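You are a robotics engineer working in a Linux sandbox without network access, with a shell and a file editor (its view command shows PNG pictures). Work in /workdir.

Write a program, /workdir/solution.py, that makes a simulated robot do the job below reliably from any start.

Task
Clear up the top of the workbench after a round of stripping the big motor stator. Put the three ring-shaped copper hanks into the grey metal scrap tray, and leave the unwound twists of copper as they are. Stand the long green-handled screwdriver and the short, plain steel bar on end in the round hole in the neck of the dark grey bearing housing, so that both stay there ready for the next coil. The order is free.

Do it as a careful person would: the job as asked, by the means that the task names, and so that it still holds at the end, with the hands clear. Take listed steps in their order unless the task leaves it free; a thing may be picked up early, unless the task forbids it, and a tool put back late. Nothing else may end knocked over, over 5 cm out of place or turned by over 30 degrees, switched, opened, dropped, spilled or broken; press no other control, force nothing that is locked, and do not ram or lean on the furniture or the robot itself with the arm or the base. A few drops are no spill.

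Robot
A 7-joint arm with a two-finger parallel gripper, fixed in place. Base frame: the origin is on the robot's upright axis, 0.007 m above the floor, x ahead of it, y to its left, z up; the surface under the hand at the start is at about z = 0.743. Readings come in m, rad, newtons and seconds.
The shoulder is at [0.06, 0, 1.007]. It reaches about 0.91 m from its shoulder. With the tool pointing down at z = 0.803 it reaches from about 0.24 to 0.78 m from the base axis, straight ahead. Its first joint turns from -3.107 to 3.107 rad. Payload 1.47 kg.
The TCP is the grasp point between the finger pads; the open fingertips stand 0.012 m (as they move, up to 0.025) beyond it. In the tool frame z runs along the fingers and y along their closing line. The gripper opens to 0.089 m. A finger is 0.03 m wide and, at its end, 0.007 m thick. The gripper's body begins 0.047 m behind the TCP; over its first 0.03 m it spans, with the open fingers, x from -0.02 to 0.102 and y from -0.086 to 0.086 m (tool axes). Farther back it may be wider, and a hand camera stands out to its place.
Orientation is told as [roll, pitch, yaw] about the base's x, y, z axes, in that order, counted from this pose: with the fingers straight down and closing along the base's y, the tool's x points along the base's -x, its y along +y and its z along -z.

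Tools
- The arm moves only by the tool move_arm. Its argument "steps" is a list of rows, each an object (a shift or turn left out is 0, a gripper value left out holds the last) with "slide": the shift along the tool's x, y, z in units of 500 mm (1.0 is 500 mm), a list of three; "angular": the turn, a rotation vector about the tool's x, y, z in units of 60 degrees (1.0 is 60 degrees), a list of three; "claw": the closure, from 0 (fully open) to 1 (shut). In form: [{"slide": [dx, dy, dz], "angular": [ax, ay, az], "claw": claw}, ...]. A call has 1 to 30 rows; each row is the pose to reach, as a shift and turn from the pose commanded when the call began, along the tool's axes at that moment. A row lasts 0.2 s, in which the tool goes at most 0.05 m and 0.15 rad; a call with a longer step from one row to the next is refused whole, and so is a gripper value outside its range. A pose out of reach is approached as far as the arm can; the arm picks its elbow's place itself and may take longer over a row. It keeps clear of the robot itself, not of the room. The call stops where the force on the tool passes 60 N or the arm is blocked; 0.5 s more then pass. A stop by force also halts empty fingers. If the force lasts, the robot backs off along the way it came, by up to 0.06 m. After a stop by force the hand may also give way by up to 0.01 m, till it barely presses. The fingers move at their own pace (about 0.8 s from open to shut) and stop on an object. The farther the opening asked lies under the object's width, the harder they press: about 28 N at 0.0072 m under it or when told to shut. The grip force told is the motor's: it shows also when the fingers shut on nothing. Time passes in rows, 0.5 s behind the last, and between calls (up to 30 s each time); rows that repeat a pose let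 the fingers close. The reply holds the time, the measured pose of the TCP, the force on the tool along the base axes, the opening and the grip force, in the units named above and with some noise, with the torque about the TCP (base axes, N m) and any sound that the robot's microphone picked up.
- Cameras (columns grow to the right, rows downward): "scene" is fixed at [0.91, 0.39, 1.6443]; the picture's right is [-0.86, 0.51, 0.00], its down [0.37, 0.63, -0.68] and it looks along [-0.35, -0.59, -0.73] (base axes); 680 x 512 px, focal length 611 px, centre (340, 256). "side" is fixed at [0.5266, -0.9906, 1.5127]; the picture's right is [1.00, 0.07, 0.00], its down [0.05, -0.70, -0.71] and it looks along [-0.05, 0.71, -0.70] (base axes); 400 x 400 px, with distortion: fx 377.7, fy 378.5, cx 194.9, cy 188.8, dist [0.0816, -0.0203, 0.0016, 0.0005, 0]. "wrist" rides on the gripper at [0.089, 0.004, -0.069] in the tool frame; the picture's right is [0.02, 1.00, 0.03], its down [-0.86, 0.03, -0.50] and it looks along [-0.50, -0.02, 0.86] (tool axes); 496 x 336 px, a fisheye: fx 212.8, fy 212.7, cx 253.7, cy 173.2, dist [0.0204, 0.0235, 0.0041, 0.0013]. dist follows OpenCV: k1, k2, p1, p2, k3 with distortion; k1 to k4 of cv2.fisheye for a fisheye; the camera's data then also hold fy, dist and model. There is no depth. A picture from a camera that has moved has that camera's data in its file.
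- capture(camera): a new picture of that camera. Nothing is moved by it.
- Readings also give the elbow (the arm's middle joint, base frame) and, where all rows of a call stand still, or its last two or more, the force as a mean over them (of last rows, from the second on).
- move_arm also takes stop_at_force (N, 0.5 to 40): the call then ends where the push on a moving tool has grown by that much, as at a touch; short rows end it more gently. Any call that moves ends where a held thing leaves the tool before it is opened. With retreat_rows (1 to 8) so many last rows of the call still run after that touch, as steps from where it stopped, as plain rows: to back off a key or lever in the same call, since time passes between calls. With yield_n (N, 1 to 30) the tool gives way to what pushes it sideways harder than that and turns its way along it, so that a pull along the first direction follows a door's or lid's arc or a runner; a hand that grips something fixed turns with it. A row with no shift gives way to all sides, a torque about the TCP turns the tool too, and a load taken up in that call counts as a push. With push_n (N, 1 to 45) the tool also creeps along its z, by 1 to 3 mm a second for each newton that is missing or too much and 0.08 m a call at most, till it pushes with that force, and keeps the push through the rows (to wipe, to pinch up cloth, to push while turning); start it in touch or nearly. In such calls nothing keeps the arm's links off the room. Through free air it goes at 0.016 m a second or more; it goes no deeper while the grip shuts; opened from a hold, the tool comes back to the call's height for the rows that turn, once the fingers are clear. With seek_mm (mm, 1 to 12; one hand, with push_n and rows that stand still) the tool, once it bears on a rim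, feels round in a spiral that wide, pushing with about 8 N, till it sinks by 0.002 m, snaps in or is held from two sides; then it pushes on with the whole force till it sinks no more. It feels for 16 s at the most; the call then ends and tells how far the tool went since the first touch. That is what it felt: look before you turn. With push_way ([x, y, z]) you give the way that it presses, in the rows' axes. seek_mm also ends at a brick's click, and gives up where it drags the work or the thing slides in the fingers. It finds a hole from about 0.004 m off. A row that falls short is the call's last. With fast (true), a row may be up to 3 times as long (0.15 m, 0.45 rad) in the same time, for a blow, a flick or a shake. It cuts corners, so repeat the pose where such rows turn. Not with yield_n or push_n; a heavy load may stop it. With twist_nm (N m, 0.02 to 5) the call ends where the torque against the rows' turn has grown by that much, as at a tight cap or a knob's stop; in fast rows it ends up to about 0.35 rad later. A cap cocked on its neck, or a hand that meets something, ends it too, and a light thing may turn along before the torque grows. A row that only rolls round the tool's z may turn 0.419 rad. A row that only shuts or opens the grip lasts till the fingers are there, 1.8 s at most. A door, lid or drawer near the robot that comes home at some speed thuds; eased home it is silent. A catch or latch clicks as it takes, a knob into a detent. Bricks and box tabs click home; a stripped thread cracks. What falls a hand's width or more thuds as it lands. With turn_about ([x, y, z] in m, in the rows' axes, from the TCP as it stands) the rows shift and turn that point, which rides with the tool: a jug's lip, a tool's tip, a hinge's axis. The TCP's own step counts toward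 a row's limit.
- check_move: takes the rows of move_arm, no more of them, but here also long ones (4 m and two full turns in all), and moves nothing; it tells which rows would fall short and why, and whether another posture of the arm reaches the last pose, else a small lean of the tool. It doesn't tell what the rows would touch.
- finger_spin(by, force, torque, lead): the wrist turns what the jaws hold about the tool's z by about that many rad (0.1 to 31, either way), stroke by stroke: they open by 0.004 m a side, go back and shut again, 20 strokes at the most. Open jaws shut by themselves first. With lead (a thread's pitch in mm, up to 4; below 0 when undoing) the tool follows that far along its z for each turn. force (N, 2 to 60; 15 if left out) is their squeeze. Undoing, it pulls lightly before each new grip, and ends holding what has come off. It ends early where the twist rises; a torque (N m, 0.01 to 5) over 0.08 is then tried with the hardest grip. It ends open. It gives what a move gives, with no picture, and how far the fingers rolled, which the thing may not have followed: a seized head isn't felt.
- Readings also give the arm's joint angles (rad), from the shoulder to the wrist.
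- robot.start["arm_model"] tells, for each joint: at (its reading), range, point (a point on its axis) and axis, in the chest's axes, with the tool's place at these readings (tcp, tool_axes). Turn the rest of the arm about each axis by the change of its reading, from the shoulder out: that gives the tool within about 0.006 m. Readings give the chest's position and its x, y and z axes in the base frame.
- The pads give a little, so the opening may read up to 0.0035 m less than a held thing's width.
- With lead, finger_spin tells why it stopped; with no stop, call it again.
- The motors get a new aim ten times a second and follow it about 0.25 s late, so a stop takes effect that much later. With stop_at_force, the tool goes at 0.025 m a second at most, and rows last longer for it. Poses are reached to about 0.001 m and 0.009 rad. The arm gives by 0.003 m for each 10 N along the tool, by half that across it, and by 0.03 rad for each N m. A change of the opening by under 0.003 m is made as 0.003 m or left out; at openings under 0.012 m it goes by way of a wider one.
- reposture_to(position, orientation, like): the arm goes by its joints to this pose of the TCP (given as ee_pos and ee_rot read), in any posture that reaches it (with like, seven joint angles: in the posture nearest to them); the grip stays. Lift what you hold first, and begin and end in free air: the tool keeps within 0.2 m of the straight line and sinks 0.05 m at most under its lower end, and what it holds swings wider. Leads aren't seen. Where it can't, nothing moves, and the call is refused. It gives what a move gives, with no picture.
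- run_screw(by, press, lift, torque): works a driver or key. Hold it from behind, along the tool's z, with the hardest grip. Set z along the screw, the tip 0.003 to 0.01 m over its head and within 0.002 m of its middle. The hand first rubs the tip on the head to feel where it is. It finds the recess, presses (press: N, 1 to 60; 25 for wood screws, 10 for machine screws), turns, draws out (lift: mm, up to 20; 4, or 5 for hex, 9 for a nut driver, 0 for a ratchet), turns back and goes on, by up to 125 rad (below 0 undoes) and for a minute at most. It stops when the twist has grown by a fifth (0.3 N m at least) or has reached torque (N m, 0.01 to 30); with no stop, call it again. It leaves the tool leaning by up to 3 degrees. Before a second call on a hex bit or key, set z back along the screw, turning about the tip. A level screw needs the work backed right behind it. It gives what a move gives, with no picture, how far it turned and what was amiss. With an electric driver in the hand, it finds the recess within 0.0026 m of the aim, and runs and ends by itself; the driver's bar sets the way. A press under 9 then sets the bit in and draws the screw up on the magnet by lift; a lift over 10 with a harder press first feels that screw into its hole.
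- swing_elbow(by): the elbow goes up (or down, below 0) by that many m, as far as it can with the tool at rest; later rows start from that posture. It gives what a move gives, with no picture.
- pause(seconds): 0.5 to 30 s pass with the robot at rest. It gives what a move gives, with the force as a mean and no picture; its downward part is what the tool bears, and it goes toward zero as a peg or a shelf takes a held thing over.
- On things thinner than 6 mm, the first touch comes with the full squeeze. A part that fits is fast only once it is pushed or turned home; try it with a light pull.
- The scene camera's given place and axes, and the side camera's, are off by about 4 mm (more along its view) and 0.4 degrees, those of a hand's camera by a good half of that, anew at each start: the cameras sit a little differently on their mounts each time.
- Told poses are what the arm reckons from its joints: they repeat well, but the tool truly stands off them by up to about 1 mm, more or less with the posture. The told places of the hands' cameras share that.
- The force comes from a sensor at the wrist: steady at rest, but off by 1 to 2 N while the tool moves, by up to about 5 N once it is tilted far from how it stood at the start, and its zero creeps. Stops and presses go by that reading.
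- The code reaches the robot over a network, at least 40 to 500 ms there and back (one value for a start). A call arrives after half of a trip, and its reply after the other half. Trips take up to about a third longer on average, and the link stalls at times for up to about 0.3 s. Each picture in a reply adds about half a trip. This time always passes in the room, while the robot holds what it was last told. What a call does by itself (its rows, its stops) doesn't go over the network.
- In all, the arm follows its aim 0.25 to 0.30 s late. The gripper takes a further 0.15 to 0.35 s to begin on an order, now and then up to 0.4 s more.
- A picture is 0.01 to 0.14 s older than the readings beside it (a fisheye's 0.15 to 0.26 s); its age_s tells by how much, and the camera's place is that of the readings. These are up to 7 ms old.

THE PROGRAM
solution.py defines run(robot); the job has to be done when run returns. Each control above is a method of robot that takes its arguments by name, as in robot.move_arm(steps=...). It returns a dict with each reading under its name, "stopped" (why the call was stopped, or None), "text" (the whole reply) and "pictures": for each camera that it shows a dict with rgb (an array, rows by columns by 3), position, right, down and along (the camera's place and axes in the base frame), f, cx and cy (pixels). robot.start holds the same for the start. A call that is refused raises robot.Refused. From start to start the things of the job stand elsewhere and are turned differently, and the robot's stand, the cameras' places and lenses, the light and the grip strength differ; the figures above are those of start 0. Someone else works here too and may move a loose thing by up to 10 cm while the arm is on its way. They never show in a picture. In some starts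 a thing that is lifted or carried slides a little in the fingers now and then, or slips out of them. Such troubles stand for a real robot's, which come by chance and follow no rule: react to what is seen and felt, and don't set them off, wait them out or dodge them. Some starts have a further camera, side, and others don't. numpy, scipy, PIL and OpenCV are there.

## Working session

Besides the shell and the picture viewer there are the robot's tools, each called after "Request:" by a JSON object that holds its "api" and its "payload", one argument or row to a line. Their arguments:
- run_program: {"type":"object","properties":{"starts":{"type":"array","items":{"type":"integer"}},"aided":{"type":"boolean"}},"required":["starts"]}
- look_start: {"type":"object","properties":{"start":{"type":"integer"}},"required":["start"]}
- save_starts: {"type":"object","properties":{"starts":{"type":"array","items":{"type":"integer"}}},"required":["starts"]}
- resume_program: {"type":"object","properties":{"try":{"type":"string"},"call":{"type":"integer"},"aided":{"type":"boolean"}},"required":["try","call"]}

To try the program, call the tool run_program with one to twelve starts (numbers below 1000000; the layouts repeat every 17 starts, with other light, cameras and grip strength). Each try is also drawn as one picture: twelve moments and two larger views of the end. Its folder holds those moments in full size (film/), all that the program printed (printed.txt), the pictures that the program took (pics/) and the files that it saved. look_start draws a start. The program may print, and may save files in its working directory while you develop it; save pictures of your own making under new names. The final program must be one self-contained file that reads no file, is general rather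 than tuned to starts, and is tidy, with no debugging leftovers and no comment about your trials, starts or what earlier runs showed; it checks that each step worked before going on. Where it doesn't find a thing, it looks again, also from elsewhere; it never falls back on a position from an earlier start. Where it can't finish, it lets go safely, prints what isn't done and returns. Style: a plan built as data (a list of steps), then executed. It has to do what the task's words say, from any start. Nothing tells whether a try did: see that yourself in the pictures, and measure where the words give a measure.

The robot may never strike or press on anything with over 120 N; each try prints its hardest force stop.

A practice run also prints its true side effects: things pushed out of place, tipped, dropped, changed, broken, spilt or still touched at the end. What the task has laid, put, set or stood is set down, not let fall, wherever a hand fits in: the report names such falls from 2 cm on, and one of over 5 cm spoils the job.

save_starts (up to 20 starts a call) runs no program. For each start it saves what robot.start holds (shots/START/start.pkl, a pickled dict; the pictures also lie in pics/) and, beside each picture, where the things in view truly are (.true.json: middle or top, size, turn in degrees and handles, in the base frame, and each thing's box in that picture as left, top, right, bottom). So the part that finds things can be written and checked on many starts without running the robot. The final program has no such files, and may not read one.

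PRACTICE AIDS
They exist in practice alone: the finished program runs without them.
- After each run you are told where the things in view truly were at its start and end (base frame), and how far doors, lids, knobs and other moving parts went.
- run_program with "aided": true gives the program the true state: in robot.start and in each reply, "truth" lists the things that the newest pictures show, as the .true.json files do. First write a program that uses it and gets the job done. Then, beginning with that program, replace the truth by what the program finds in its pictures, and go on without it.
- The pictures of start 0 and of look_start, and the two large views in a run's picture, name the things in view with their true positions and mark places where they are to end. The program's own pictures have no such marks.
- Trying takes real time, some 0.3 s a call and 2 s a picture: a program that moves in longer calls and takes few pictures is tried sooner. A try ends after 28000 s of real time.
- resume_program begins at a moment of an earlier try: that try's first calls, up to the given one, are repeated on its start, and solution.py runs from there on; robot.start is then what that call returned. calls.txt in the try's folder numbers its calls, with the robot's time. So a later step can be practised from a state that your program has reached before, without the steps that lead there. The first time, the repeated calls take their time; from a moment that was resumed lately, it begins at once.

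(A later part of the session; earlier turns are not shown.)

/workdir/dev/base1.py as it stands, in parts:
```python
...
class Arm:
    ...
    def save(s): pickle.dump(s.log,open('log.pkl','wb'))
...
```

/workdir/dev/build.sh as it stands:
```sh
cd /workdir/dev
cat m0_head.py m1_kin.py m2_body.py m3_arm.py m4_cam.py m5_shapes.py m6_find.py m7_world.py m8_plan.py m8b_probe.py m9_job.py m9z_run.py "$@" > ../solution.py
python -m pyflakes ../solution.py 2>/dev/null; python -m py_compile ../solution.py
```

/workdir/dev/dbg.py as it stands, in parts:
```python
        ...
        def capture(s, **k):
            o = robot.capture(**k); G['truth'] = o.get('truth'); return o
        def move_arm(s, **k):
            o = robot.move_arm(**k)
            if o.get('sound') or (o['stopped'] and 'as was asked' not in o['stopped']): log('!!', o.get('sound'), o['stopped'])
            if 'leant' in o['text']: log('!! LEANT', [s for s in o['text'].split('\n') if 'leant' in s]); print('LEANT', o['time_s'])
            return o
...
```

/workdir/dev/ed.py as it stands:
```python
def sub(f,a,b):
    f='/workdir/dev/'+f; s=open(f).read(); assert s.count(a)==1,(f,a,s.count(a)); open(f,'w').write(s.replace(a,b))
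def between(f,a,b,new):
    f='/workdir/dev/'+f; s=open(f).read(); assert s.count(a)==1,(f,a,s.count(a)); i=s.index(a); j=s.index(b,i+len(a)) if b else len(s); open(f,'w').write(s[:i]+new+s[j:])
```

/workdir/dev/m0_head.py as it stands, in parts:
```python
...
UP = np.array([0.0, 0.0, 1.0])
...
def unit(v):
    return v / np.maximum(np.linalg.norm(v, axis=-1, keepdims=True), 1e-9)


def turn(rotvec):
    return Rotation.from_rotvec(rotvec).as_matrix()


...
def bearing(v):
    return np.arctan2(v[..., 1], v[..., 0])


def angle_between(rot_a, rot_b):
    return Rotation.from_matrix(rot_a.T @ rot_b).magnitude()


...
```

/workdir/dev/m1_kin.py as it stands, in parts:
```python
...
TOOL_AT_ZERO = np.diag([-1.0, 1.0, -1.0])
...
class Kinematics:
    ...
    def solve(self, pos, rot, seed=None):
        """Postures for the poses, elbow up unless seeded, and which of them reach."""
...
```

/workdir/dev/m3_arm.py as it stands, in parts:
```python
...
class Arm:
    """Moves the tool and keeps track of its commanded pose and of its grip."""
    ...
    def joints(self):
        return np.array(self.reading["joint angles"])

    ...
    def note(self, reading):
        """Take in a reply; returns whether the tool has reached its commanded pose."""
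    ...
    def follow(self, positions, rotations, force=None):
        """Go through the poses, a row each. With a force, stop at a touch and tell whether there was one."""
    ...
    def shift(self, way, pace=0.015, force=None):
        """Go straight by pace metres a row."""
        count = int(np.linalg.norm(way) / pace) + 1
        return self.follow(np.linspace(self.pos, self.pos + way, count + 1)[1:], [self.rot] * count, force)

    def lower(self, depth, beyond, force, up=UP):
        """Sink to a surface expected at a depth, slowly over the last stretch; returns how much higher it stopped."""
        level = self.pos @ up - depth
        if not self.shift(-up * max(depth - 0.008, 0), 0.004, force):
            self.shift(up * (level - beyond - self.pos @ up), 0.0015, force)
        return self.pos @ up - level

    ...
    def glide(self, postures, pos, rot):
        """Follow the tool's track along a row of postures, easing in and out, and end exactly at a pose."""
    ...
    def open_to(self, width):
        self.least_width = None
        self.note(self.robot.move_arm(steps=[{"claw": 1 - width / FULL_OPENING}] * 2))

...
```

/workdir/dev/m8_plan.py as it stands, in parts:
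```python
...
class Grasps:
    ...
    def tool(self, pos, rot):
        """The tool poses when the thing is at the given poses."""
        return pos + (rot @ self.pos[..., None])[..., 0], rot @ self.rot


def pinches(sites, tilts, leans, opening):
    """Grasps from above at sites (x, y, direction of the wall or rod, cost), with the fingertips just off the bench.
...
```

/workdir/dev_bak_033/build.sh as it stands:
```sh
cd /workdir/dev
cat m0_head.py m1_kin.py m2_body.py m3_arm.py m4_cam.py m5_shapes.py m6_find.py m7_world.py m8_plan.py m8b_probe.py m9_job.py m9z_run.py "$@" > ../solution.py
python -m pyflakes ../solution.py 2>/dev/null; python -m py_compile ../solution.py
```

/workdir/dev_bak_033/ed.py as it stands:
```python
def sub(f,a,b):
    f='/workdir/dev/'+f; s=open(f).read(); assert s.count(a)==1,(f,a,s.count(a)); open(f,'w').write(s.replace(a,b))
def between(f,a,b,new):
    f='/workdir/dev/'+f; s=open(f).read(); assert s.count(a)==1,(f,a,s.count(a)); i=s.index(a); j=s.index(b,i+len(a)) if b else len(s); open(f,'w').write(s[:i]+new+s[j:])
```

Request:
{"api": "resume_program", "payload": {
  "try": "048_start951377",
  "call": 93
}}

```text
start 951377: the program ran to its end; ended at 190 s after 0 calls; force stops 0; side effects: scrap tray was pushed out of place; card mat was pushed out of place; hank is still touched; picture: runs/050_start951377/film.png
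truly, at the start (base frame, m): tied copper hank middle [0.198, 0.637, 0.769], turned -144.0 degrees; copper scrap tray top [0.036, 0.822, 0.76], turned -42.0 degrees; tied copper hank middle [0.288, 0.499, 0.769], turned -49.0 degrees; tied copper hank middle [0.403, 0.555, 0.769], turned -33.0 degrees; flat screwdriver middle [0.526, 0.489, 0.769], turned 115.0 degrees; bearing housing bore top [0.434, 0.397, 0.773], turned -53.0 degrees; steel bar middle [0.36, 0.651, 0.763], turned 36.0 degrees; press lever middle [0.605, 0.228, 0.937], turned to -0.0 degrees (shut 0.0, open 100.0); bearing housing middle [0.434, 0.397, 0.794], turned -53.0 degrees; press ram middle [0.665, 0.15, 0.859], slid to -0.0 (shut 0.0, open 0.038); bolt and nut middle [0.627, 0.264, 0.765], turned -79.0 degrees; bolt and nut middle [0.641, 0.318, 0.765], turned -64.0 degrees; rubber sealing ring middle [0.623, 0.375, 0.759], turned -42.0 degrees; bolt and nut middle [0.673, 0.335, 0.766], turned -59.0 degrees; marker pen middle [0.702, 0.306, 0.765], turned -127.0 degrees; hex nut middle [0.659, 0.458, 0.762], turned -31.0 degrees
truly, at the end (base frame, m): tied copper hank middle [-0.156, 0.898, 0.772], turned -97.0 degrees; copper scrap tray top [-0.127, 0.923, 0.76], turned -33.0 degrees; tied copper hank middle [-0.053, 0.841, 0.772], turned -150.0 degrees; tied copper hank middle [-0.066, 0.748, 1.025], turned -30.0 degrees; flat screwdriver middle [0.526, 0.489, 0.769], turned 115.0 degrees; bearing housing bore top [0.434, 0.397, 0.773], turned -53.0 degrees; steel bar middle [0.36, 0.651, 0.763], turned 36.0 degrees; copper scrap tray middle [-0.127, 0.923, 0.784], turned -33.0 degrees; pulled copper coil middle [0.309, 0.754, 0.766]
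truly, parts that move: press lever turns from 0 (shut) to 100 (open) degrees: -0 at the start, -0 to -0 on the way, -0 at the end; press ram slides from 0 (shut) to 38 (open) mm: -0 at the start, -0 to -0 on the way, -0 at the end
time_s: 189.5 | ee_pos: [-0.0205, 0.7333, 1.0674] | ee_rot: [0.201, 0.504, -1.524] | ft_force: [-0.2, 0.4, -2.5] | torque: [-0.03, -0.15, 0.0] | width: 0.0212 | gripper_force: 28.2 | joint angles: [1.812, 0.599, -0.101, 1.119, -0.248, 0.965, 0.271] | elbow: [0.0149, 0.204, 1.2199] | joints allow a turn about the tool's z of: [1.571, -3.491]
```

Request:
{"api": "resume_program", "payload": {
  "try": "048_start951377",
  "call": 94
}}

```text
start 951377: the program ran to its end; ended at 194 s after 0 calls; force stops 0; side effects: scrap tray was pushed out of place; card mat was pushed out of place; hank is still touched; picture: runs/051_start951377/film.png
truly, at the start (base frame, m): tied copper hank middle [0.198, 0.637, 0.769], turned -144.0 degrees; copper scrap tray top [0.036, 0.822, 0.76], turned -42.0 degrees; tied copper hank middle [0.288, 0.499, 0.769], turned -49.0 degrees; tied copper hank middle [0.403, 0.555, 0.769], turned -33.0 degrees; flat screwdriver middle [0.526, 0.489, 0.769], turned 115.0 degrees; bearing housing bore top [0.434, 0.397, 0.773], turned -53.0 degrees; steel bar middle [0.36, 0.651, 0.763], turned 36.0 degrees; press lever middle [0.605, 0.228, 0.937], turned to -0.0 degrees (shut 0.0, open 100.0); bearing housing middle [0.434, 0.397, 0.794], turned -53.0 degrees; press ram middle [0.665, 0.15, 0.859], slid to -0.0 (shut 0.0, open 0.038); bolt and nut middle [0.627, 0.264, 0.765], turned -79.0 degrees; bolt and nut middle [0.641, 0.318, 0.765], turned -64.0 degrees; rubber sealing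 ring middle [0.623, 0.375, 0.759], turned -42.0 degrees; bolt and nut middle [0.673, 0.335, 0.766], turned -59.0 degrees; marker pen middle [0.702, 0.306, 0.765], turned -127.0 degrees; hex nut middle [0.659, 0.458, 0.762], turned -31.0 degrees
truly, at the end (base frame, m): tied copper hank middle [-0.156, 0.898, 0.772], turned -97.0 degrees; copper scrap tray top [-0.127, 0.923, 0.76], turned -33.0 degrees; tied copper hank middle [-0.053, 0.841, 0.772], turned -150.0 degrees; tied copper hank middle [0.048, 0.767, 1.045], turned -62.0 degrees; flat screwdriver middle [0.526, 0.489, 0.769], turned 115.0 degrees; steel bar middle [0.36, 0.651, 0.763], turned 36.0 degrees; pulled copper coil middle [0.309, 0.754, 0.766]; burnt copper coil middle [0.373, 0.948, 0.98]; burnt copper coil middle [0.344, 0.96, 0.918]; burnt copper coil middle [0.35, 0.953, 0.881]; burnt copper coil middle [0.371, 0.946, 0.849]; copper scrap tray middle [-0.127, 0.923, 0.784], turned -33.0 degrees; motor stator middle [0.469, 0.934, 0.966], turned -13.0 degrees; burnt copper coil middle [0.404, 0.948, 0.828]
truly, parts that move: press lever turns from 0 (shut) to 100 (open) degrees: -0 at the start, -0 to -0 on the way, -0 at the end; press ram slides from 0 (shut) to 38 (open) mm: -0 at the start, -0 to -0 on the way, -0 at the end
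time_s: 194.2 | ee_pos: [0.092, 0.724, 1.0601] | ee_rot: [-0.365, 0.318, -2.362] | ft_force: [-0.2, 0.3, -2.4] | torque: [-0.11, -0.13, 0.02] | width: 0.0212 | gripper_force: 28.2 | joint angles: [1.56, 0.532, -0.075, 1.229, 0.143, 0.913, 0.604] | elbow: [0.0659, 0.194, 1.2329] | joints allow a turn about the tool's z of: [2.618, -4.014]
```

```bash
cd /workdir; ls runs/048_start1023/pics | grep png | tr '\n' ' '; echo; sed -n 44,200p runs/048_start1023/calls.txt | awk '{printf "%s:%s%s ", $1, $2, substr($4,1,1)}'; cat > dev/sheet.py <<'EOF'
import sys, glob, os
from PIL import Image, ImageDraw
run, lo, hi = sys.argv[1], int(sys.argv[2]), int(sys.argv[3]); cols = int(sys.argv[4]) if len(sys.argv) > 4 else 5
fs = [f for f in sorted(glob.glob(f'/workdir/runs/{run}/pics/*_wrist.png')) if lo <= int(os.path.basename(f)[:3]) <= hi]
W = 1600 // cols; H = W * 336 // 496
s = Image.new('RGB', (W * cols, H * ((len(fs) + cols - 1) // cols)))
for i, f in enumerate(fs):
    im = Image.open(f).convert('RGB').resize((W, H)); ImageDraw.Draw(im).text((4, 4), os.path.basename(f)[:3], fill='yellow'); s.paste(im, (i % cols * W, i // cols * H))
s.save('/tmp/a.png')
EOF
python3 dev/sheet.py 048_start1023 50 235
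```

```text
000_scene.png 000_side.png 000_wrist.png 005_wrist.png 010_wrist.png 013_wrist.png 021_wrist.png 023_scene.png 025_side.png 029_wrist.png 033_wrist.png 036_wrist.png 040_wrist.png 042_scene.png 044_side.png 048_wrist.png 052_wrist.png 058_wrist.png 072_wrist.png 076_wrist.png 081_wrist.png 097_wrist.png 101_wrist.png 107_wrist.png 120_wrist.png 125_wrist.png 137_wrist.png 142_wrist.png 155_wrist.png 159_wrist.png 171_wrist.png 175_wrist.png 187_wrist.png 191_wrist.png 195_wrist.png 207_wrist.png 212_wrist.png 233_wrist.png 236_wrist.png 239_wrist.png 244_wrist.png 277_wrist.png 280_wrist.png 283_wrist.png 287_wrist.png 307_wrist.png 310_wrist.png 313_wrist.png 317_wrist.png 
44:72.8m 45:78.5m 46:79.6s 47:80.7p 48:80.8c 49:84.3m 50:86.2m 51:87.0m 52:88.6m 53:90.8m 54:92.8m 55:94.6m 56:96.1m 57:97.7m 58:98.8p 59:98.9c 60:101.0m 61:102.1p 62:102.2c 63:104.3m 64:107.7m 65:108.8p 66:108.9c 67:112.4m 68:114.7m 69:115.5m 70:117.6m 71:119.8m 72:122.9m 73:126.7m 74:128.7m 75:130.4m 76:132.4m 77:134.8m 78:135.9p 79:136.0c 80:139.8m 81:140.9p 82:141.0c 83:143.1m 84:149.7m 85:151.2m 86:152.3p 87:152.4c 88:155.9m 89:158.4m 90:159.2m 91:160.8m 92:163.1m 93:165.6m 94:167.4m 95:168.8m 96:170.7m 97:171.8p 98:171.9c 99:174.0m 100:176.0m 101:177.1p 102:177.2c 103:180.7m 104:182.8m 105:183.7m 106:185.5m 107:187.7m 108:190.8m 109:192.6m 110:194.0m 111:195.7m 112:196.8p 113:196.9c 114:198.9m 115:200.7m 116:201.9p 117:202.0c 118:205.4m 119:207.8m 120:208.6m 121:210.2m 122:212.6m 123:215.7m 124:217.5m 125:218.9m 126:222.0m 127:223.1p 128:223.2c 129:225.5m 130:229.3m 131:230.4p 132:230.5c 133:234.0m 134:236.6m 135:237.4m 136:239.2m 137:241.3m 138:243.1m 139:244.5m 140:246.4m 141:247.5p 142:247.6c 143:249.6m 144:251.5m 145:252.6p 146:252.7c 147:256.2m 148:258.8m 149:259.6m 150:261.2m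 151:263.4m 152:266.6m 153:268.4m 154:269.8m 155:271.6m 156:272.8p 157:272.8c 158:275.0m 159:276.1p 160:276.2c 161:278.3m 162:280.1m 163:281.2p 164:281.3c 165:284.8m 166:287.2m 167:288.1m 168:289.9m 169:292.2m 170:295.5m 171:297.3m 172:298.7m 173:300.6m 174:301.7p 175:301.8c 176:303.7m 177:305.6m 178:306.7p 179:306.8c 180:310.3m 181:312.6m 182:313.4m 183:315.0m 184:317.2m 185:321.1m 186:325.0m 187:326.9m 188:327.8m 189:331.9m 190:333.7m 191:334.6m 192:338.5m 193:340.3m 194:342.0m 195:344.8m 196:347.4m 197:348.5p 198:348.6c 199:353.2m 200:354.2p 
```

View /tmp/a.png

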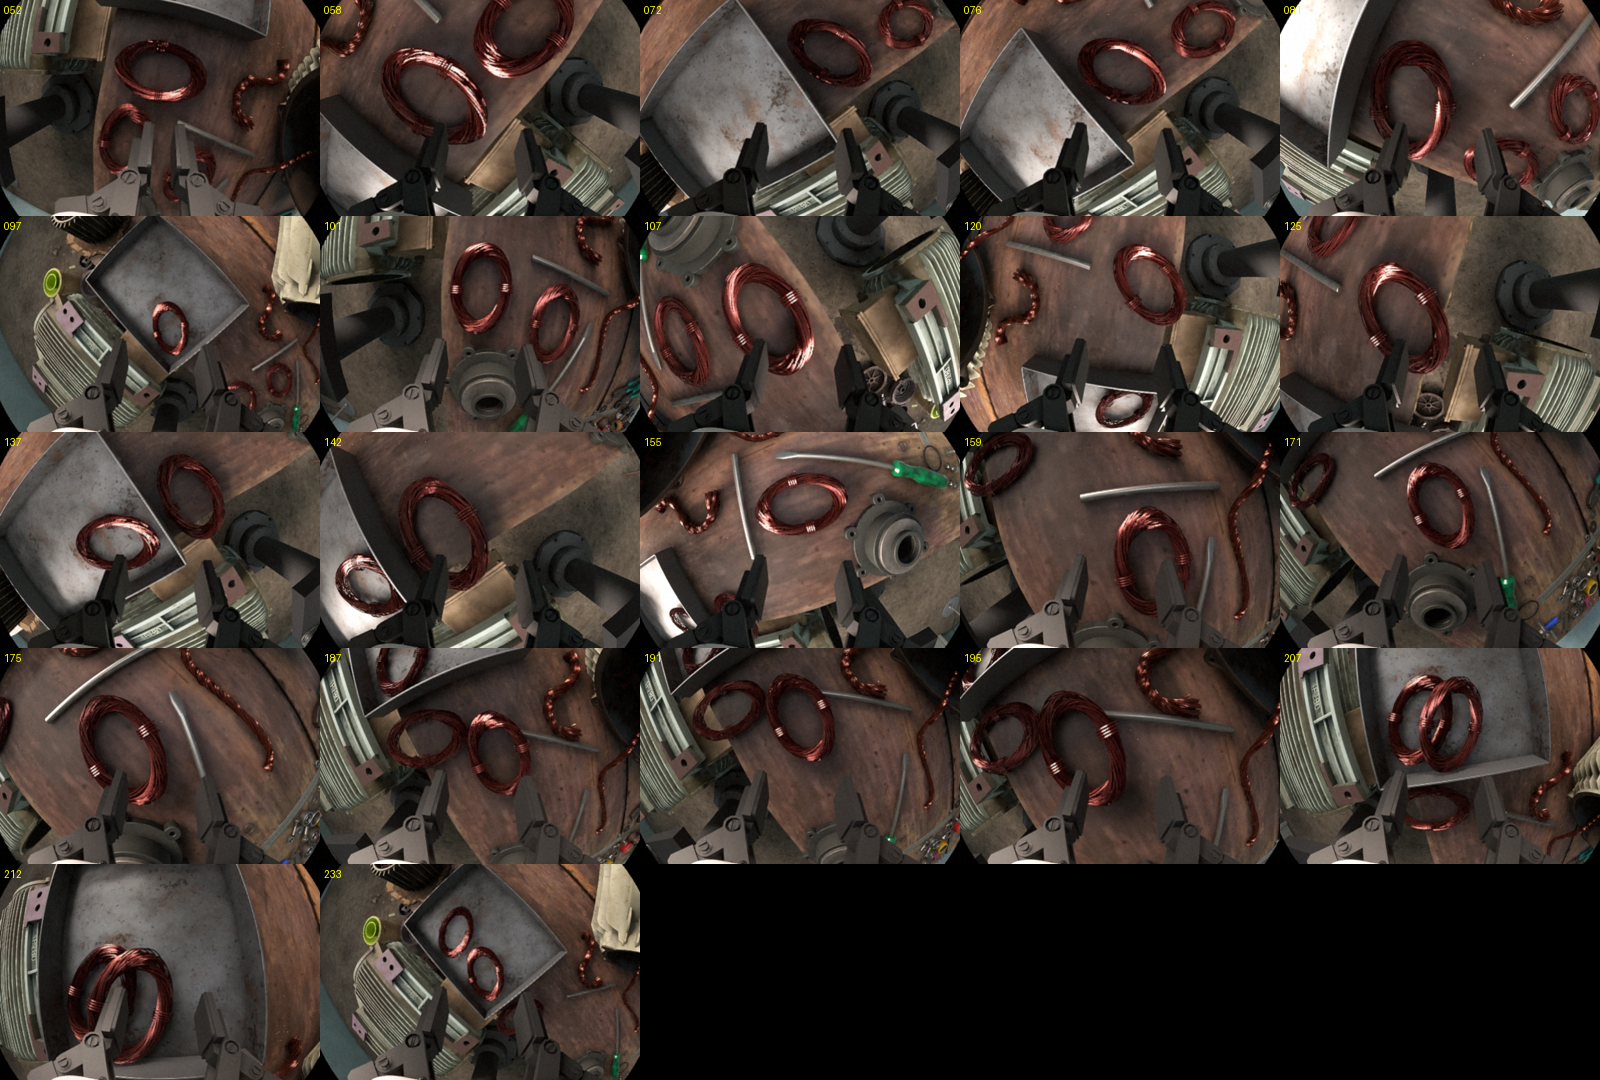

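```bash
cd /workdir/dev; cat sl.py | head -30; cat > t_force.py <<'EOF'

def run(robot):
    np.set_printoptions(precision=4, suppress=True)
    def show(tag, r):
        tr = robot.capture(camera='wrist').get('truth', [])
        hk = min([t for t in tr if 'hank' in t['name']], key=lambda t: np.linalg.norm(np.array(t.get('at') or t.get('pos') or t.get('position')) - r['ee_pos']))
        if tag == 'start': print(hk)
        print(tag, r['time_s'], r['ee_pos'], r['ee_rot'], r['ft_force'], r['torque'], r['width'], r['gripper_force'], np.array(hk.get('at') or hk.get('pos') or hk.get('position')) - r['ee_pos'], (r['stopped'] or '')[:80])
    r = robot.start
    print([t for t in robot.capture(camera='wrist').get('truth', []) if 'hank' in t['name']][0])
    show('start', r)
    for k in range(3): show('rest', robot.pause(seconds=3))
    rot = Rotation.from_euler("xyz", r["ee_rot"]).as_matrix() @ TOOL_AT_ZERO
    for k in range(4):
        d = np.array([0, -0.1, 0.0])
        s = [0.06, 0.2, 0.4, 0.65, 0.85, 0.95, 1, 1, 0.95, 0.85, 0.65, 0.4, 0.2, 0.06, 0]
        show('move', robot.move_arm(steps=[{"slide": (x * d @ rot / 0.5).tolist()} for x in s]))
EOF
sh build.sh t_force.py
```

```text
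from rl import *
import re,collections
num=lambda s:np.array([float(x) for x in s.split()])
R=[]
for f in sorted(glob.glob('/workdir/runs/0[23]*/log.txt')):
    if int(f.split('/')[-2][:3])<24: continue
    L=open(f).read().split('\n')
    for i,l in enumerate(L):
        m=re.search(r' take \[<hank \[([^\]]*)\] (\S+) \[[^\]]*\] \S+>(\[)?',l)
        if not m or m[3] or ('RAISED' in l and 'left' not in l): continue
        tr=[x for x in L[:i] if ' travel ' in x][-1];op=[x for x in L[:i] if 'open_to 0 ' in x][-1]
        p,z=map(num,re.search(r'travel \[([^\]]*)\] z \[([^\]]*)\]',tr).groups());w=float(op.split()[4])
        d=(p+z*0.013-num(m[1]))@turn(np.radians(float(m[2]))*UP);site=round(np.arctan2(abs(d[1])/.036,abs(d[0])/.059)/(np.pi/8))
        nxt=next(x for x in L[i+1:] if 'lower' in x or '!!' in x or 'END' in x)
        out='lift' if 'RAISED' in l else 'carry' if 'left the' in nxt else 'inj' if 'INJ' in nxt else 'ok'
        R.append((site,round(np.arccos(-z[2]),1),w,out,f.split('/')[-2],re.search(r'row \d+',nxt)[0] if out=='carry' else '',op.split('[')[1]))
C=collections.defaultdict(list)
for r in R: C[r[:2]].append(r)
for k in sorted(C): print(k,'w %.3f'%np.mean([r[2] for r in C[k]]),dict(collections.Counter(r[3] for r in C[k])))
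for r in R:
    if r[3]=='carry': print(r)
```

Request:
{"api": "resume_program", "payload": {
  "try": "048_start1023",
  "call": 53,
  "aided": true
}}

```text
start 1023: the program crashed; ended at 91 s after 2 calls; force stops 0; side effects: hank is still touched; picture: runs/052_start1023/film.png
truly, at the start (base frame, m): tied copper hank middle [0.609, 0.384, 0.755], turned -176.0 degrees; copper scrap tray top [0.598, 0.646, 0.747], turned -86.0 degrees; tied copper hank middle [0.585, 0.251, 0.755], turned -89.0 degrees; tied copper hank middle [0.718, 0.211, 0.755], turned -95.0 degrees; flat screwdriver middle [0.747, 0.071, 0.756], turned 70.0 degrees; bearing housing bore top [0.618, 0.085, 0.76], turned -84.0 degrees; steel bar middle [0.747, 0.3, 0.75], turned -8.0 degrees
truly, at the end (base frame, m): tied copper hank middle [0.594, 0.392, 0.784], turned -167.0 degrees; copper scrap tray top [0.598, 0.646, 0.747], turned -86.0 degrees; tied copper hank middle [0.585, 0.251, 0.755], turned -89.0 degrees; tied copper hank middle [0.718, 0.211, 0.755], turned -95.0 degrees; flat screwdriver middle [0.747, 0.071, 0.756], turned 70.0 degrees; bearing housing bore top [0.618, 0.085, 0.76], turned -84.0 degrees; steel bar middle [0.747, 0.3, 0.75], turned -8.0 degrees; pulled copper coil middle [0.782, 0.41, 0.753]; copper scrap tray middle [0.598, 0.646, 0.772], turned -86.0 degrees; bearing housing middle [0.618, 0.085, 0.781], turned -84.0 degrees; half drawn copper coil middle [0.9, 0.254, 0.78]; burnt copper coil middle [0.95, 0.524, 0.868]; burnt copper coil middle [0.96, 0.504, 0.836]; burnt copper coil middle [0.95, 0.533, 0.905]; 21 mm shim ring middle [0.774, -0.004, 0.746], turned -118.0 degrees
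truly, parts that move: press lever turns from 0 (shut) to 100 (open) degrees: -0 at the start, -0 to -0 on the way, -0 at the end; press ram slides from 0 (shut) to 38 (open) mm: -0 at the start, -0 to -0 on the way, -0 at the end
{'name': 'tied copper hank', 'centre': [0.594, 0.392, 0.784], 'size': [0.141, 0.092, 0.02], 'yaw': -167.0, 'tilt': 32, 'foot_top_z': [0.731, 0.837]}
Traceback (most recent call last):
  File "solution.py", line 1481, in run
    show('start', r)
    ~~~~^^^^^^^^^^^^
  File "solution.py", line 1476, in show
    hk = min([t for t in tr if 'hank' in t['name']], key=lambda t: np.linalg.norm(np.array(t.get('at') or t.get('pos') or t.get('position')) - r['ee_pos']))
  File "solution.py", line 1476, in <lambda>
    hk = min([t for t in tr if 'hank' in t['name']], key=lambda t: np.linalg.norm(np.array(t.get('at') or t.get('pos') or t.get('position')) - r['ee_pos']))
                                                                                  ~~~~~~~~~~~~~~~~~~~~~~~~~~~~~~~~~~~~~~~~~~~~~~~~~~~~~~~~~~~^~~~~~~~~~~~~
TypeError: unsupported operand type(s) for -: 'NoneType' and 'float'
```

```bash
cd /workdir/dev; python3 sl.py 2>&1 | head -24 | cut -c1-150; cat > t_grip.py <<'EOF'

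def run(robot):
    np.set_printoptions(precision=4, suppress=True)
    class S:
        def __getattr__(s, n): return getattr(robot, n)
    spy = S(); spy.start = dict(robot.start); spy.start.update(robot.pause(seconds=0.5))
    arm = Arm(spy)
    def truth(near):
        tr = robot.capture(camera='wrist').get('truth', [])
        return min([t for t in tr if 'hank' in t['name']], key=lambda t: np.linalg.norm(np.array(t['centre']) - near))
    def goto(pos, rot):
        n = int(max(np.linalg.norm(pos - arm.pos) / 0.02, angle_between(rot, arm.rot) / 0.1)) + 2
        arm.follow(np.linspace(arm.pos, pos, n + 1)[1:], Slerp([0, 1], Rotation.from_matrix([arm.rot, rot]))(np.linspace(0, 1, n + 1)[1:]).as_matrix())
    home_rot = TOOL_AT_ZERO
    hk = truth([0.585, 0.251, 0.755]); top = hk['foot_top_z'][0]; print(hk)
    first = True
    for site, tilt, lean, up in TESTS:
        c, yaw = np.array([*hk['centre'][:2], top]), np.radians(hk['yaw'])
        a, b = hk['size'][0] / 2 - 0.01, hk['size'][1] / 2 - 0.01
        cands = []
        for s in (np.radians(site), np.radians(site) + np.pi):
            p, nrm = np.array([a * np.cos(s), b * np.sin(s), 0]), np.array([b * np.cos(s), a * np.sin(s), 0])
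            g = pinches([(*p[:2], bearing(nrm) + np.pi / 2, 0)], [(tilt, 0)], [(abs(lean), 0)], 0.054)
            P, R = g.tool(c, turn(yaw * UP))
            for pp, rr in zip(P, R):
                out = turn(yaw * UP) @ unit(nrm)
                if lean and np.sign(rr[:, 2] @ out) != np.sign(lean): continue
                cands.append((angle_between(rr, turn(0.5 * UP) @ home_rot) + 3 * abs(pp[1] - 0.36) - rr[0, 2], pp, rr))
        _, pos, rot = min(cands, key=lambda x: x[0])
        arm.open_to(0.054); goto(pos + 0.06 * UP, rot)
        rise = arm.lower(0.06, 0.006, 3); arm.shift(up * UP); arm.open_to(0)
        w, f = arm.width, arm.reading['ft_force']
        arm.shift(0.07 * UP, 0.008); t1 = truth(arm.pos); tq = np.array(arm.reading['torque']) @ arm.rot
        arm.note(robot.pause(seconds=4)); t2 = truth(arm.pos)
        print('site', site, 'tilt', tilt, 'lean', lean, 'up', up, 'rise %.4f' % rise, 'w', w, f, 'grip', arm.reading['gripper_force'], '| tilt', t1.get('tilt'), t2.get('tilt'), 'tq', tq.round(2), 'F', arm.reading['ft_force'][2], 'w', arm.width)
        if arm.width > 0.01:
            way = np.array([0.625, 0.375, 0]) - c; way[2] = 0
            arm.shift(way, 0.01); arm.lower(0.07, 0, 6)
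        arm.open_to(0.054); arm.shift((top + 0.11 - arm.pos[2]) * UP); hk = truth(arm.pos)
TESTS = [(90, 0, 0, 0.0012), (90, 0, 0, 0.0012), (79, 0, 0, 0.0012), (67, 0, 0, 0.0012), (45, 0, 0, 0.0012), (22, 0, 0, 0.0012), (0, 0, 0, 0.0012), (90, 0.2, 0, 0.0012), (90, 0.35, 0, 0.0012), (90, 0.5, 0, 0.0012),
         (90, 0, 0.12, 0.0012), (90, 0, -0.12, 0.0012), (0, 0.2, 0, 0.0012), (0, 0, 0.12, 0.0012), (0, 0, -0.12, 0.0012)]
EOF
sh build.sh t_grip.py
```

```text
(0, np.float64(0.0)) w 0.030 {'ok': 1}
(0, np.float64(0.2)) w 0.030 {'inj': 1, 'ok': 7}
(0, np.float64(0.4)) w 0.030 {'ok': 9, 'inj': 2, 'carry': 2}
(0, np.float64(0.5)) w 0.030 {'ok': 2}
(0, np.float64(0.7)) w 0.028 {'lift': 1, 'ok': 1}
(1, np.float64(0.0)) w 0.026 {'ok': 2, 'inj': 1}
(1, np.float64(0.2)) w 0.028 {'ok': 8, 'inj': 1, 'lift': 1, 'carry': 1}
(1, np.float64(0.4)) w 0.028 {'ok': 9, 'inj': 3, 'lift': 2}
(1, np.float64(0.5)) w 0.024 {'ok': 1, 'inj': 1}
(1, np.float64(0.7)) w 0.025 {'ok': 3, 'inj': 1}
(2, np.float64(0.0)) w 0.024 {'ok': 8, 'inj': 2}
(2, np.float64(0.1)) w 0.023 {'inj': 1, 'ok': 1}
(2, np.float64(0.2)) w 0.024 {'ok': 20, 'inj': 7, 'carry': 1}
(2, np.float64(0.4)) w 0.025 {'carry': 3, 'ok': 20, 'inj': 3, 'lift': 2}
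(2, np.float64(0.5)) w 0.022 {'ok': 7, 'inj': 1}
(2, np.float64(0.7)) w 0.022 {'ok': 3}
(3, np.float64(0.0)) w 0.022 {'inj': 6, 'ok': 10}
(3, np.float64(0.2)) w 0.022 {'inj': 6, 'ok': 21, 'carry': 1, 'lift': 1}
(3, np.float64(0.4)) w 0.022 {'ok': 21, 'inj': 8, 'carry': 1}
(3, np.float64(0.5)) w 0.022 {'ok': 23, 'inj': 7, 'carry': 1, 'lift': 1}
(3, np.float64(0.7)) w 0.022 {'ok': 5, 'inj': 1}
(4, np.float64(0.0)) w 0.020 {'inj': 1, 'ok': 9, 'carry': 1, 'lift': 2}
(4, np.float64(0.2)) w 0.020 {'ok': 24, 'inj': 7, 'lift': 6}
(4, np.float64(0.4)) w 0.020 {'ok': 14, 'inj': 5, 'lift': 2}
```

Request:
{"api": "resume_program", "payload": {
  "try": "048_start1023",
  "call": 82,
  "aided": true
}}

```text
start 1023: the program crashed; ended at 150 s after 4 calls; force stops 0; side effects: none; picture: runs/053_start1023/film.png
truly, at the start (base frame, m): tied copper hank middle [0.609, 0.384, 0.755], turned -176.0 degrees; copper scrap tray top [0.598, 0.646, 0.747], turned -86.0 degrees; tied copper hank middle [0.585, 0.251, 0.755], turned -89.0 degrees; tied copper hank middle [0.718, 0.211, 0.755], turned -95.0 degrees; flat screwdriver middle [0.747, 0.071, 0.756], turned 70.0 degrees; bearing housing bore top [0.618, 0.085, 0.76], turned -84.0 degrees; steel bar middle [0.747, 0.3, 0.75], turned -8.0 degrees
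truly, at the end (base frame, m): tied copper hank middle [0.547, 0.557, 0.758], turned -116.0 degrees; copper scrap tray top [0.598, 0.648, 0.747], turned -86.0 degrees; tied copper hank middle [0.585, 0.251, 0.755], turned -89.0 degrees; tied copper hank middle [0.718, 0.211, 0.755], turned -95.0 degrees; flat screwdriver middle [0.747, 0.071, 0.756], turned 70.0 degrees; bearing housing bore top [0.618, 0.085, 0.76], turned -84.0 degrees; steel bar middle [0.747, 0.3, 0.75], turned -8.0 degrees; bearing housing middle [0.618, 0.085, 0.781], turned -84.0 degrees; pulled copper coil middle [0.782, 0.41, 0.753]; half drawn copper coil middle [0.9, 0.254, 0.78]; 21 mm shim ring middle [0.774, -0.004, 0.746], turned -118.0 degrees; rubber sealing ring middle [0.743, -0.082, 0.747], turned -87.0 degrees; bolt and nut middle [0.679, -0.129, 0.753], turned -113.0 degrees; bolt and nut middle [0.717, -0.135, 0.752], turned -108.0 degrees; bolt and nut middle [0.753, -0.144, 0.772], turned 47.0 degrees; copper scrap tray middle [0.598, 0.648, 0.772], turned -86.0 degrees
truly, parts that move: press lever turns from 0 (shut) to 100 (open) degrees: -0 at the start, -0 to -0 on the way, -0 at the end
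{'name': 'tied copper hank', 'centre': [0.585, 0.251, 0.755], 'size': [0.141, 0.092, 0.02], 'yaw': -89.0, 'tilt': 0, 'foot_top_z': [0.745, 0.765]}
Traceback (most recent call last):
  File "solution.py", line 1500, in run
    arm.open_to(0.054); goto(pos + 0.06 * UP, rot)
                        ~~~~^^^^^^^^^^^^^^^^^^^^^^
  File "solution.py", line 1483, in goto
    arm.follow(np.linspace(arm.pos, pos, n + 1)[1:], Slerp([0, 1], Rotation.from_matrix([arm.rot, rot]))(np.linspace(0, 1, n + 1)[1:]).as_matrix())
    ~~~~~~~~~~^^^^^^^^^^^^^^^^^^^^^^^^^^^^^^^^^^^^^^^^^^^^^^^^^^^^^^^^^^^^^^^^^^^^^^^^^^^^^^^^^^^^^^^^^^^^^^^^^^^^^^^^^^^^^^^^^^^^^^^^^^^^^^^^^^^^^
  File "solution.py", line 198, in follow
    raise NoWay("the arm fell short of its pose")
<run_path>.NoWay: the arm fell short of its pose
```

```bash
cd /workdir/dev; python3 - <<'EOF'
from ed import *
s=open('t_grip.py').read()
a=s.index("        n = int(max("); b=s.index("    home_rot")
s=s[:a]+"        arm.glide(np.linspace(arm.joints, arm.kinematics.solve(pos[None], rot[None])[0][0], 30), pos, rot)\n"+s[b:]
s=s.replace("cands.append((angle_between(rr, turn(0.5 * UP) @ home_rot) + 3 * abs(pp[1] - 0.36) - rr[0, 2], pp, rr))",
 "q, ok = arm.kinematics.solve(pp[None], rr[None]); cands.append((0.1 * abs(q[0, 6]) + 9 * (1 - ok[0]) + 10 * abs(pp[1] - 0.36) + 3 * pp[0] - 3 * rr[0, 2] + 2 * rr[0, 0], pp, rr))")
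open('t_grip.py','w').write(s)
EOF
sh build.sh t_grip.py
```

```text
(no output)
```

Request:
{"api": "resume_program", "payload": {
  "try": "048_start1023",
  "call": 82,
  "aided": true
}}

```text
start 1023: the program crashed; ended at 278 s after 73 calls; force stops 0; side effects: none; picture: runs/054_start1023/film.png
truly, at the start (base frame, m): tied copper hank middle [0.609, 0.384, 0.755], turned -176.0 degrees; copper scrap tray top [0.598, 0.646, 0.747], turned -86.0 degrees; tied copper hank middle [0.585, 0.251, 0.755], turned -89.0 degrees; tied copper hank middle [0.718, 0.211, 0.755], turned -95.0 degrees; flat screwdriver middle [0.747, 0.071, 0.756], turned 70.0 degrees; bearing housing bore top [0.618, 0.085, 0.76], turned -84.0 degrees; steel bar middle [0.747, 0.3, 0.75], turned -8.0 degrees
truly, at the end (base frame, m): tied copper hank middle [0.547, 0.557, 0.758], turned -116.0 degrees; copper scrap tray top [0.598, 0.648, 0.747], turned -86.0 degrees; tied copper hank middle [0.613, 0.368, 0.755], turned -78.0 degrees; tied copper hank middle [0.718, 0.211, 0.755], turned -95.0 degrees; flat screwdriver middle [0.747, 0.071, 0.756], turned 70.0 degrees; bearing housing bore top [0.618, 0.085, 0.76], turned -84.0 degrees; steel bar middle [0.745, 0.301, 0.75], turned -8.0 degrees; pulled copper coil middle [0.782, 0.41, 0.753]; bearing housing middle [0.618, 0.085, 0.781], turned -84.0 degrees; half drawn copper coil middle [0.9, 0.254, 0.78]; copper scrap tray middle [0.598, 0.648, 0.772], turned -86.0 degrees; burnt copper coil middle [0.96, 0.504, 0.836]; burnt copper coil middle [0.95, 0.524, 0.868]; burnt copper coil middle [0.986, 0.483, 0.815]; 21 mm shim ring middle [0.774, -0.004, 0.746], turned -118.0 degrees; burnt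 copper coil middle [0.95, 0.533, 0.905]
truly, parts that move: press lever turns from 0 (shut) to 100 (open) degrees: -0 at the start, -0 to -0 on the way, -0 at the end
{'name': 'tied copper hank', 'centre': [0.585, 0.251, 0.755], 'size': [0.141, 0.092, 0.02], 'yaw': -89.0, 'tilt': 0, 'foot_top_z': [0.745, 0.765]}
site 90 tilt 0 lean 0 up 0.0012 rise -0.0011 w 0.02 [0.2, 0.4, 3.6] grip 28.3 | tilt 0 0 tq [0.15 0.07 0.  ] F -5.6 w 0.02
site 90 tilt 0 lean 0 up 0.0012 rise -0.0011 w 0.02 [0.9, -0.4, 3.3] grip 27.6 | tilt 0 0 tq [0.16 0.06 0.01] F -5.4 w 0.0196
site 79 tilt 0 lean 0 up 0.0012 rise -0.0020 w 0.0226 [0.1, 0.4, 3.2] grip 28.0 | tilt 1 2 tq [-0.16 -0.07 -0.01] F -5.2 w 0.0226
site 67 tilt 0 lean 0 up 0.0012 rise -0.0012 w 0.0229 [-1.6, 0.3, 3.3] grip 27.7 | tilt 1 1 tq [0.22 0.06 0.01] F -5.3 w 0.0226
Traceback (most recent call last):
  File "solution.py", line 1502, in run
    arm.shift(0.07 * UP, 0.008); t1 = truth(arm.pos); tq = np.array(arm.reading['torque']) @ arm.rot
    ~~~~~~~~~^^^^^^^^^^^^^^^^^^
  File "solution.py", line 204, in shift
    return self.follow(np.linspace(self.pos, self.pos + way, count + 1)[1:], [self.rot] * count, force)
           ~~~~~~~~~~~^^^^^^^^^^^^^^^^^^^^^^^^^^^^^^^^^^^^^^^^^^^^^^^^^^^^^^^^^^^^^^^^^^^^^^^^^^^^^^^^^
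  File "solution.py", line 196, in follow
    raise Trouble(reading["stopped"])
<run_path>.Trouble: stopped in row 6: the held thing left the tool; the commanded pose is now the measured one
```

```bash
cd /workdir/dev; python3 - <<'EOF'
s=open('t_grip.py').read()
s=s.replace("        arm.shift(0.07 * UP, 0.008); t1", "        with suppress(Trouble): arm.shift(0.07 * UP, 0.008)\n        t1")
s=s.replace("            arm.shift(way, 0.01); arm.lower(0.07, 0, 6)", "            try: arm.shift(way, 0.01); arm.lower(0.07, 0, 9)\n            except Trouble as e: print('   ', e)")
s=s.replace("[0.625, 0.375, 0]", "[0.605, 0.35, 0]")
s=s[:s.index("TESTS = [")]+"TESTS = [(s, t, l, 0.0012) for s, t, l in [(90,0.2,0),(90,0.35,0),(90,0.5,0),(79,0.2,0),(79,0.35,0),(67,0.2,0),(67,0.35,0),(56,0,0),(45,0,0),(33,0,0),(22,0,0),(0,0,0),(0,0.2,0),(90,0,0.12),(90,0,-0.12),(90,0.7,0),(45,0,0),(45,0.2,0)]]\n"
open('t_grip.py','w').write(s)
EOF
sh build.sh t_grip.py
```

```text
(no output)
```

Request:
{"api": "resume_program", "payload": {
  "try": "048_start1023",
  "call": 82,
  "aided": true
}}

```text
start 1023: the program ran to its end; ended at 637 s after 272 calls; force stops 0; side effects: none; picture: runs/055_start1023/film.png
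truly, at the start (base frame, m): tied copper hank middle [0.609, 0.384, 0.755], turned -176.0 degrees; copper scrap tray top [0.598, 0.646, 0.747], turned -86.0 degrees; tied copper hank middle [0.585, 0.251, 0.755], turned -89.0 degrees; tied copper hank middle [0.718, 0.211, 0.755], turned -95.0 degrees; flat screwdriver middle [0.747, 0.071, 0.756], turned 70.0 degrees; bearing housing bore top [0.618, 0.085, 0.76], turned -84.0 degrees; steel bar middle [0.747, 0.3, 0.75], turned -8.0 degrees
truly, at the end (base frame, m): tied copper hank middle [0.547, 0.557, 0.758], turned -116.0 degrees; copper scrap tray top [0.598, 0.648, 0.747], turned -86.0 degrees; tied copper hank middle [0.604, 0.356, 0.755], turned -41.0 degrees; tied copper hank middle [0.718, 0.211, 0.755], turned -95.0 degrees; flat screwdriver middle [0.747, 0.071, 0.756], turned 70.0 degrees; bearing housing bore top [0.618, 0.085, 0.76], turned -84.0 degrees; steel bar middle [0.752, 0.304, 0.75], turned -11.0 degrees; pulled copper coil middle [0.782, 0.41, 0.753]; copper scrap tray middle [0.598, 0.648, 0.772], turned -86.0 degrees; bearing housing middle [0.618, 0.085, 0.781], turned -84.0 degrees; half drawn copper coil middle [0.9, 0.254, 0.78]; burnt copper coil middle [0.95, 0.524, 0.868]; burnt copper coil middle [0.96, 0.504, 0.836]; burnt copper coil middle [0.95, 0.533, 0.905]; 21 mm shim ring middle [0.774, -0.004, 0.746], turned -118.0 degrees; burnt copper coil middle [0.963, 0.504, 0.968]
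truly, parts that move: press lever turns from 0 (shut) to 100 (open) degrees: -0 at the start, -0 to -0 on the way, -0 at the end
{'name': 'tied copper hank', 'centre': [0.585, 0.251, 0.755], 'size': [0.141, 0.092, 0.02], 'yaw': -89.0, 'tilt': 0, 'foot_top_z': [0.745, 0.765]}
site 90 tilt 0.2 lean 0 up 0.0012 rise -0.0016 w 0.02 [-0.6, 1.1, 3.9] grip 28.0 | tilt 0 0 tq [ 0.17  0.02 -0.05] F -5.1 w 0.02
site 90 tilt 0.35 lean 0 up 0.0012 rise -0.0017 w 0.02 [-0.6, -0.7, 2.9] grip 28.4 | tilt 0 0 tq [ 0.18  0.1  -0.07] F -5.4 w 0.02
site 90 tilt 0.5 lean 0 up 0.0012 rise 0.0131 w 0.0189 [-1.0, 0.0, 0.5] grip 21.2 | tilt 0 0 tq [-0.02  0.07  0.01] F 0.2 w 0.0
site 79 tilt 0.2 lean 0 up 0.0012 rise -0.0026 w 0.0229 [-0.1, 0.1, 3.6] grip 28.1 | tilt 0 0 tq [-0.18 -0.07  0.04] F -5.8 w 0.0229
site 79 tilt 0.35 lean 0 up 0.0012 rise -0.0014 w 0.0229 [-0.7, 0.3, 3.4] grip 28.3 | tilt 0 0 tq [ 0.15  0.12 -0.06] F -5.6 w 0.0229
site 67 tilt 0.2 lean 0 up 0.0012 rise -0.0006 w 0.0226 [1.1, 0.1, 3.0] grip 27.9 | tilt 1 1 tq [-0.21 -0.11  0.04] F -5.7 w 0.0226
site 67 tilt 0.35 lean 0 up 0.0012 rise -0.0013 w 0.0226 [-1.0, -0.9, 3.7] grip 19.3 | tilt 0 0 tq [-0.02 -0.06 -0.  ] F 0.4 w 0.0
site 56 tilt 0 lean 0 up 0.0012 rise -0.0011 w 0.0207 [-0.9, -1.0, 4.4] grip 27.6 | tilt 0 0 tq [-0.2  -0.14 -0.  ] F -5.3 w 0.0207
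site 45 tilt 0 lean 0 up 0.0012 rise -0.0014 w 0.0241 [0.0, -1.5, 2.8] grip 22.2 | tilt 0 0 tq [-0.02 -0.03 -0.01] F 0.4 w 0.0
site 33 tilt 0 lean 0 up 0.0012 rise 0.0152 w 0.0 [-0.6, -0.8, 7.4] grip 22.9 | tilt 0 0 tq [-0.05 -0.07 -0.01] F 0.4 w 0.0
site 22 tilt 0 lean 0 up 0.0012 rise 0.0133 w 0.0 [0.0, 0.1, 7.6] grip 22.7 | tilt 0 0 tq [-0.04 -0.07 -0.02] F 0.1 w 0.0
site 0 tilt 0 lean 0 up 0.0012 rise 0.0063 w 0.03 [-1.2, 0.3, 4.0] grip 28.3 | tilt 0 0 tq [-0.26  0.02  0.  ] F -5.9 w 0.03
site 0 tilt 0.2 lean 0 up 0.0012 rise -0.0005 w 0.0303 [-0.7, -0.7, 2.2] grip 27.8 | tilt 1 1 tq [0.39 0.   0.05] F -5.6 w 0.0303
site 90 tilt 0 lean 0.12 up 0.0012 rise -0.0019 w 0.0204 [0.6, -0.9, 0.2] grip 27.8 | tilt 8 8 tq [-0.22  0.02 -0.01] F -5.9 w 0.0196
site 90 tilt 0 lean -0.12 up 0.0012 rise -0.0022 w 0.02 [0.9, -0.1, 0.1] grip 27.2 | tilt 0 0 tq [ 0.17  0.03 -0.01] F -5.5 w 0.02
site 90 tilt 0.7 lean 0 up 0.0012 rise -0.0018 w 0.02 [-0.6, -0.2, 2.8] grip 27.8 | tilt 1 1 tq [ 0.13  0.13 -0.15] F -5.4 w 0.02
site 45 tilt 0 lean 0 up 0.0012 rise -0.0019 w 0.0241 [-0.1, -1.5, 3.8] grip 27.9 | tilt 2 2 tq [ 0.24  0.16 -0.01] F -5.9 w 0.0244
site 45 tilt 0.2 lean 0 up 0.0012 rise -0.0015 w 0.0244 [-0.4, -2.0, 3.4] grip 28.3 | tilt 0 0 tq [ 0.23  0.14 -0.05] F -5.8 w 0.0244
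```

```bash
cd /workdir/dev; python3 - <<'EOF'
s=open('t_grip.py').read()
a=s.index("        arm.note(robot.pause(seconds=4))"); b=s.index("        if arm.width > 0.01:")
s=s[:a]+'''        p0, r0 = arm.pos, arm.rot
        if arm.width > 0.01:
            arm.least_width = 0.008
            with suppress(Trouble):
                sg = 1 if arm.joints[6] > 0 else -1
                mid = np.array([0.6, 0.33, top + 0.08]); T = turn(sg * 0.7 * UP); cc = np.array([*c[:2], top + 0.08])
                goto(mid + T @ (p0 - cc) + [0, 0.04, 0.01], T @ r0); goto(p0, r0)
            arm.least_width = None
        t2 = truth(arm.pos)
        print('site', site, 'tilt', tilt, 'rise %.4f' % rise, 'w', w, '| tilt', t1.get('tilt'), t1['centre'][2], '->', t2.get('tilt'), t2['centre'][2], 'w', arm.width)
'''+s[b:]
s=s.replace("[0.605, 0.35, 0]", "[0.6, 0.32, 0]")
s=s[:s.index("TESTS = [")]+"TESTS = [(s, t, l, 0.0012) for s, t, l in [(90,0,0),(45,0.35,0),(0,0,0),(67,0.35,0)] * 6]\n"
open('t_grip.py','w').write(s)
EOF
sh build.sh t_grip.py
```

```text
(no output)
```

Request:
{"api": "resume_program", "payload": {
  "try": "048_start1023",
  "call": 82,
  "aided": true
}}

```text
start 1023: the program ran to its end; ended at 862 s after 389 calls; force stops 0; side effects: none; picture: runs/056_start1023/film.png
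truly, at the start (base frame, m): tied copper hank middle [0.609, 0.384, 0.755], turned -176.0 degrees; copper scrap tray top [0.598, 0.646, 0.747], turned -86.0 degrees; tied copper hank middle [0.585, 0.251, 0.755], turned -89.0 degrees; tied copper hank middle [0.718, 0.211, 0.755], turned -95.0 degrees; flat screwdriver middle [0.747, 0.071, 0.756], turned 70.0 degrees; bearing housing bore top [0.618, 0.085, 0.76], turned -84.0 degrees; steel bar middle [0.747, 0.3, 0.75], turned -8.0 degrees
truly, at the end (base frame, m): tied copper hank middle [0.547, 0.557, 0.758], turned -116.0 degrees; copper scrap tray top [0.598, 0.648, 0.747], turned -86.0 degrees; tied copper hank middle [0.6, 0.321, 0.755], turned -168.0 degrees; tied copper hank middle [0.719, 0.209, 0.755], turned -96.0 degrees; flat screwdriver middle [0.747, 0.071, 0.756], turned 70.0 degrees; bearing housing bore top [0.618, 0.085, 0.76], turned -84.0 degrees; steel bar middle [0.77, 0.286, 0.75], turned 3.0 degrees; pulled copper coil middle [0.782, 0.41, 0.753]; bearing housing middle [0.618, 0.085, 0.781], turned -84.0 degrees; copper scrap tray middle [0.598, 0.648, 0.772], turned -86.0 degrees; half drawn copper coil middle [0.9, 0.254, 0.78]; burnt copper coil middle [0.95, 0.524, 0.868]; burnt copper coil middle [0.96, 0.504, 0.836]; burnt copper coil middle [0.95, 0.533, 0.905]; burnt copper coil middle [0.986, 0.483, 0.815]; burnt copper coil middle [0.963, 0.504, 0.968]
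truly, parts that move: press lever turns from 0 (shut) to 100 (open) degrees: -0 at the start, -0 to -0 on the way, -0 at the end
{'name': 'tied copper hank', 'centre': [0.585, 0.251, 0.755], 'size': [0.141, 0.092, 0.02], 'yaw': -89.0, 'tilt': 0, 'foot_top_z': [0.745, 0.765]}
site 90 tilt 0 rise -0.0016 w 0.02 | tilt 0 0.823 -> 5 0.816 w 0.02
site 45 tilt 0.35 rise -0.0010 w 0.0248 | tilt 1 0.756 -> 0 0.755 w 0.0
site 0 tilt 0 rise -0.0022 w 0.0296 | tilt 0 0.823 -> 0 0.823 w 0.0296
site 67 tilt 0.35 rise -0.0013 w 0.0229 | tilt 0 0.823 -> 0 0.824 w 0.0229
site 90 tilt 0 rise -0.0016 w 0.0192 | tilt 0 0.823 -> 0 0.823 w 0.0192
site 45 tilt 0.35 rise -0.0026 w 0.0248 | tilt 24 0.807 -> 6 0.761 w 0.0
site 0 tilt 0 rise 0.0092 w 0.03 | tilt 5 0.829 -> 0 0.755 w 0.0
site 67 tilt 0.35 rise -0.0014 w 0.0229 | tilt 0 0.823 -> 43 0.793 w 0.0215
site 90 tilt 0 rise -0.0017 w 0.0196 | tilt 0 0.823 -> 0 0.823 w 0.0196
site 45 tilt 0.35 rise -0.0015 w 0.0248 | tilt 24 0.806 -> 7 0.761 w 0.0
site 0 tilt 0 rise -0.0012 w 0.03 | tilt 7 0.827 -> 7 0.828 w 0.03
site 67 tilt 0.35 rise -0.0014 w 0.0229 | tilt 0 0.823 -> 0 0.823 w 0.0229
site 90 tilt 0 rise -0.0012 w 0.0196 | tilt 0 0.823 -> 1 0.822 w 0.0196
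site 45 tilt 0.35 rise -0.0018 w 0.0248 | tilt 21 0.807 -> 2 0.756 w 0.0
site 0 tilt 0 rise -0.0017 w 0.0296 | tilt 0 0.823 -> 0 0.823 w 0.0296
site 67 tilt 0.35 rise -0.0012 w 0.0229 | tilt 0 0.823 -> 1 0.831 w 0.0229
site 90 tilt 0 rise -0.0016 w 0.0196 | tilt 0 0.823 -> 0 0.822 w 0.0196
site 45 tilt 0.35 rise -0.0018 w 0.0252 | tilt 23 0.806 -> 24 0.805 w 0.0252
site 0 tilt 0 rise -0.0015 w 0.0296 | tilt 0 0.823 -> 0 0.824 w 0.0296
site 67 tilt 0.35 rise -0.0015 w 0.0226 | tilt 0 0.823 -> 3 0.82 w 0.0226
site 90 tilt 0 rise -0.0007 w 0.0196 | tilt 0 0.823 -> 1 0.822 w 0.0196
site 45 tilt 0.35 rise -0.0006 w 0.0248 | tilt 1 0.757 -> 4 0.759 w 0.0
site 0 tilt 0 rise -0.0011 w 0.0296 | tilt 0 0.823 -> 0 0.823 w 0.0296
site 67 tilt 0.35 rise -0.0018 w 0.0229 | tilt 0 0.823 -> 0 0.823 w 0.0229
```

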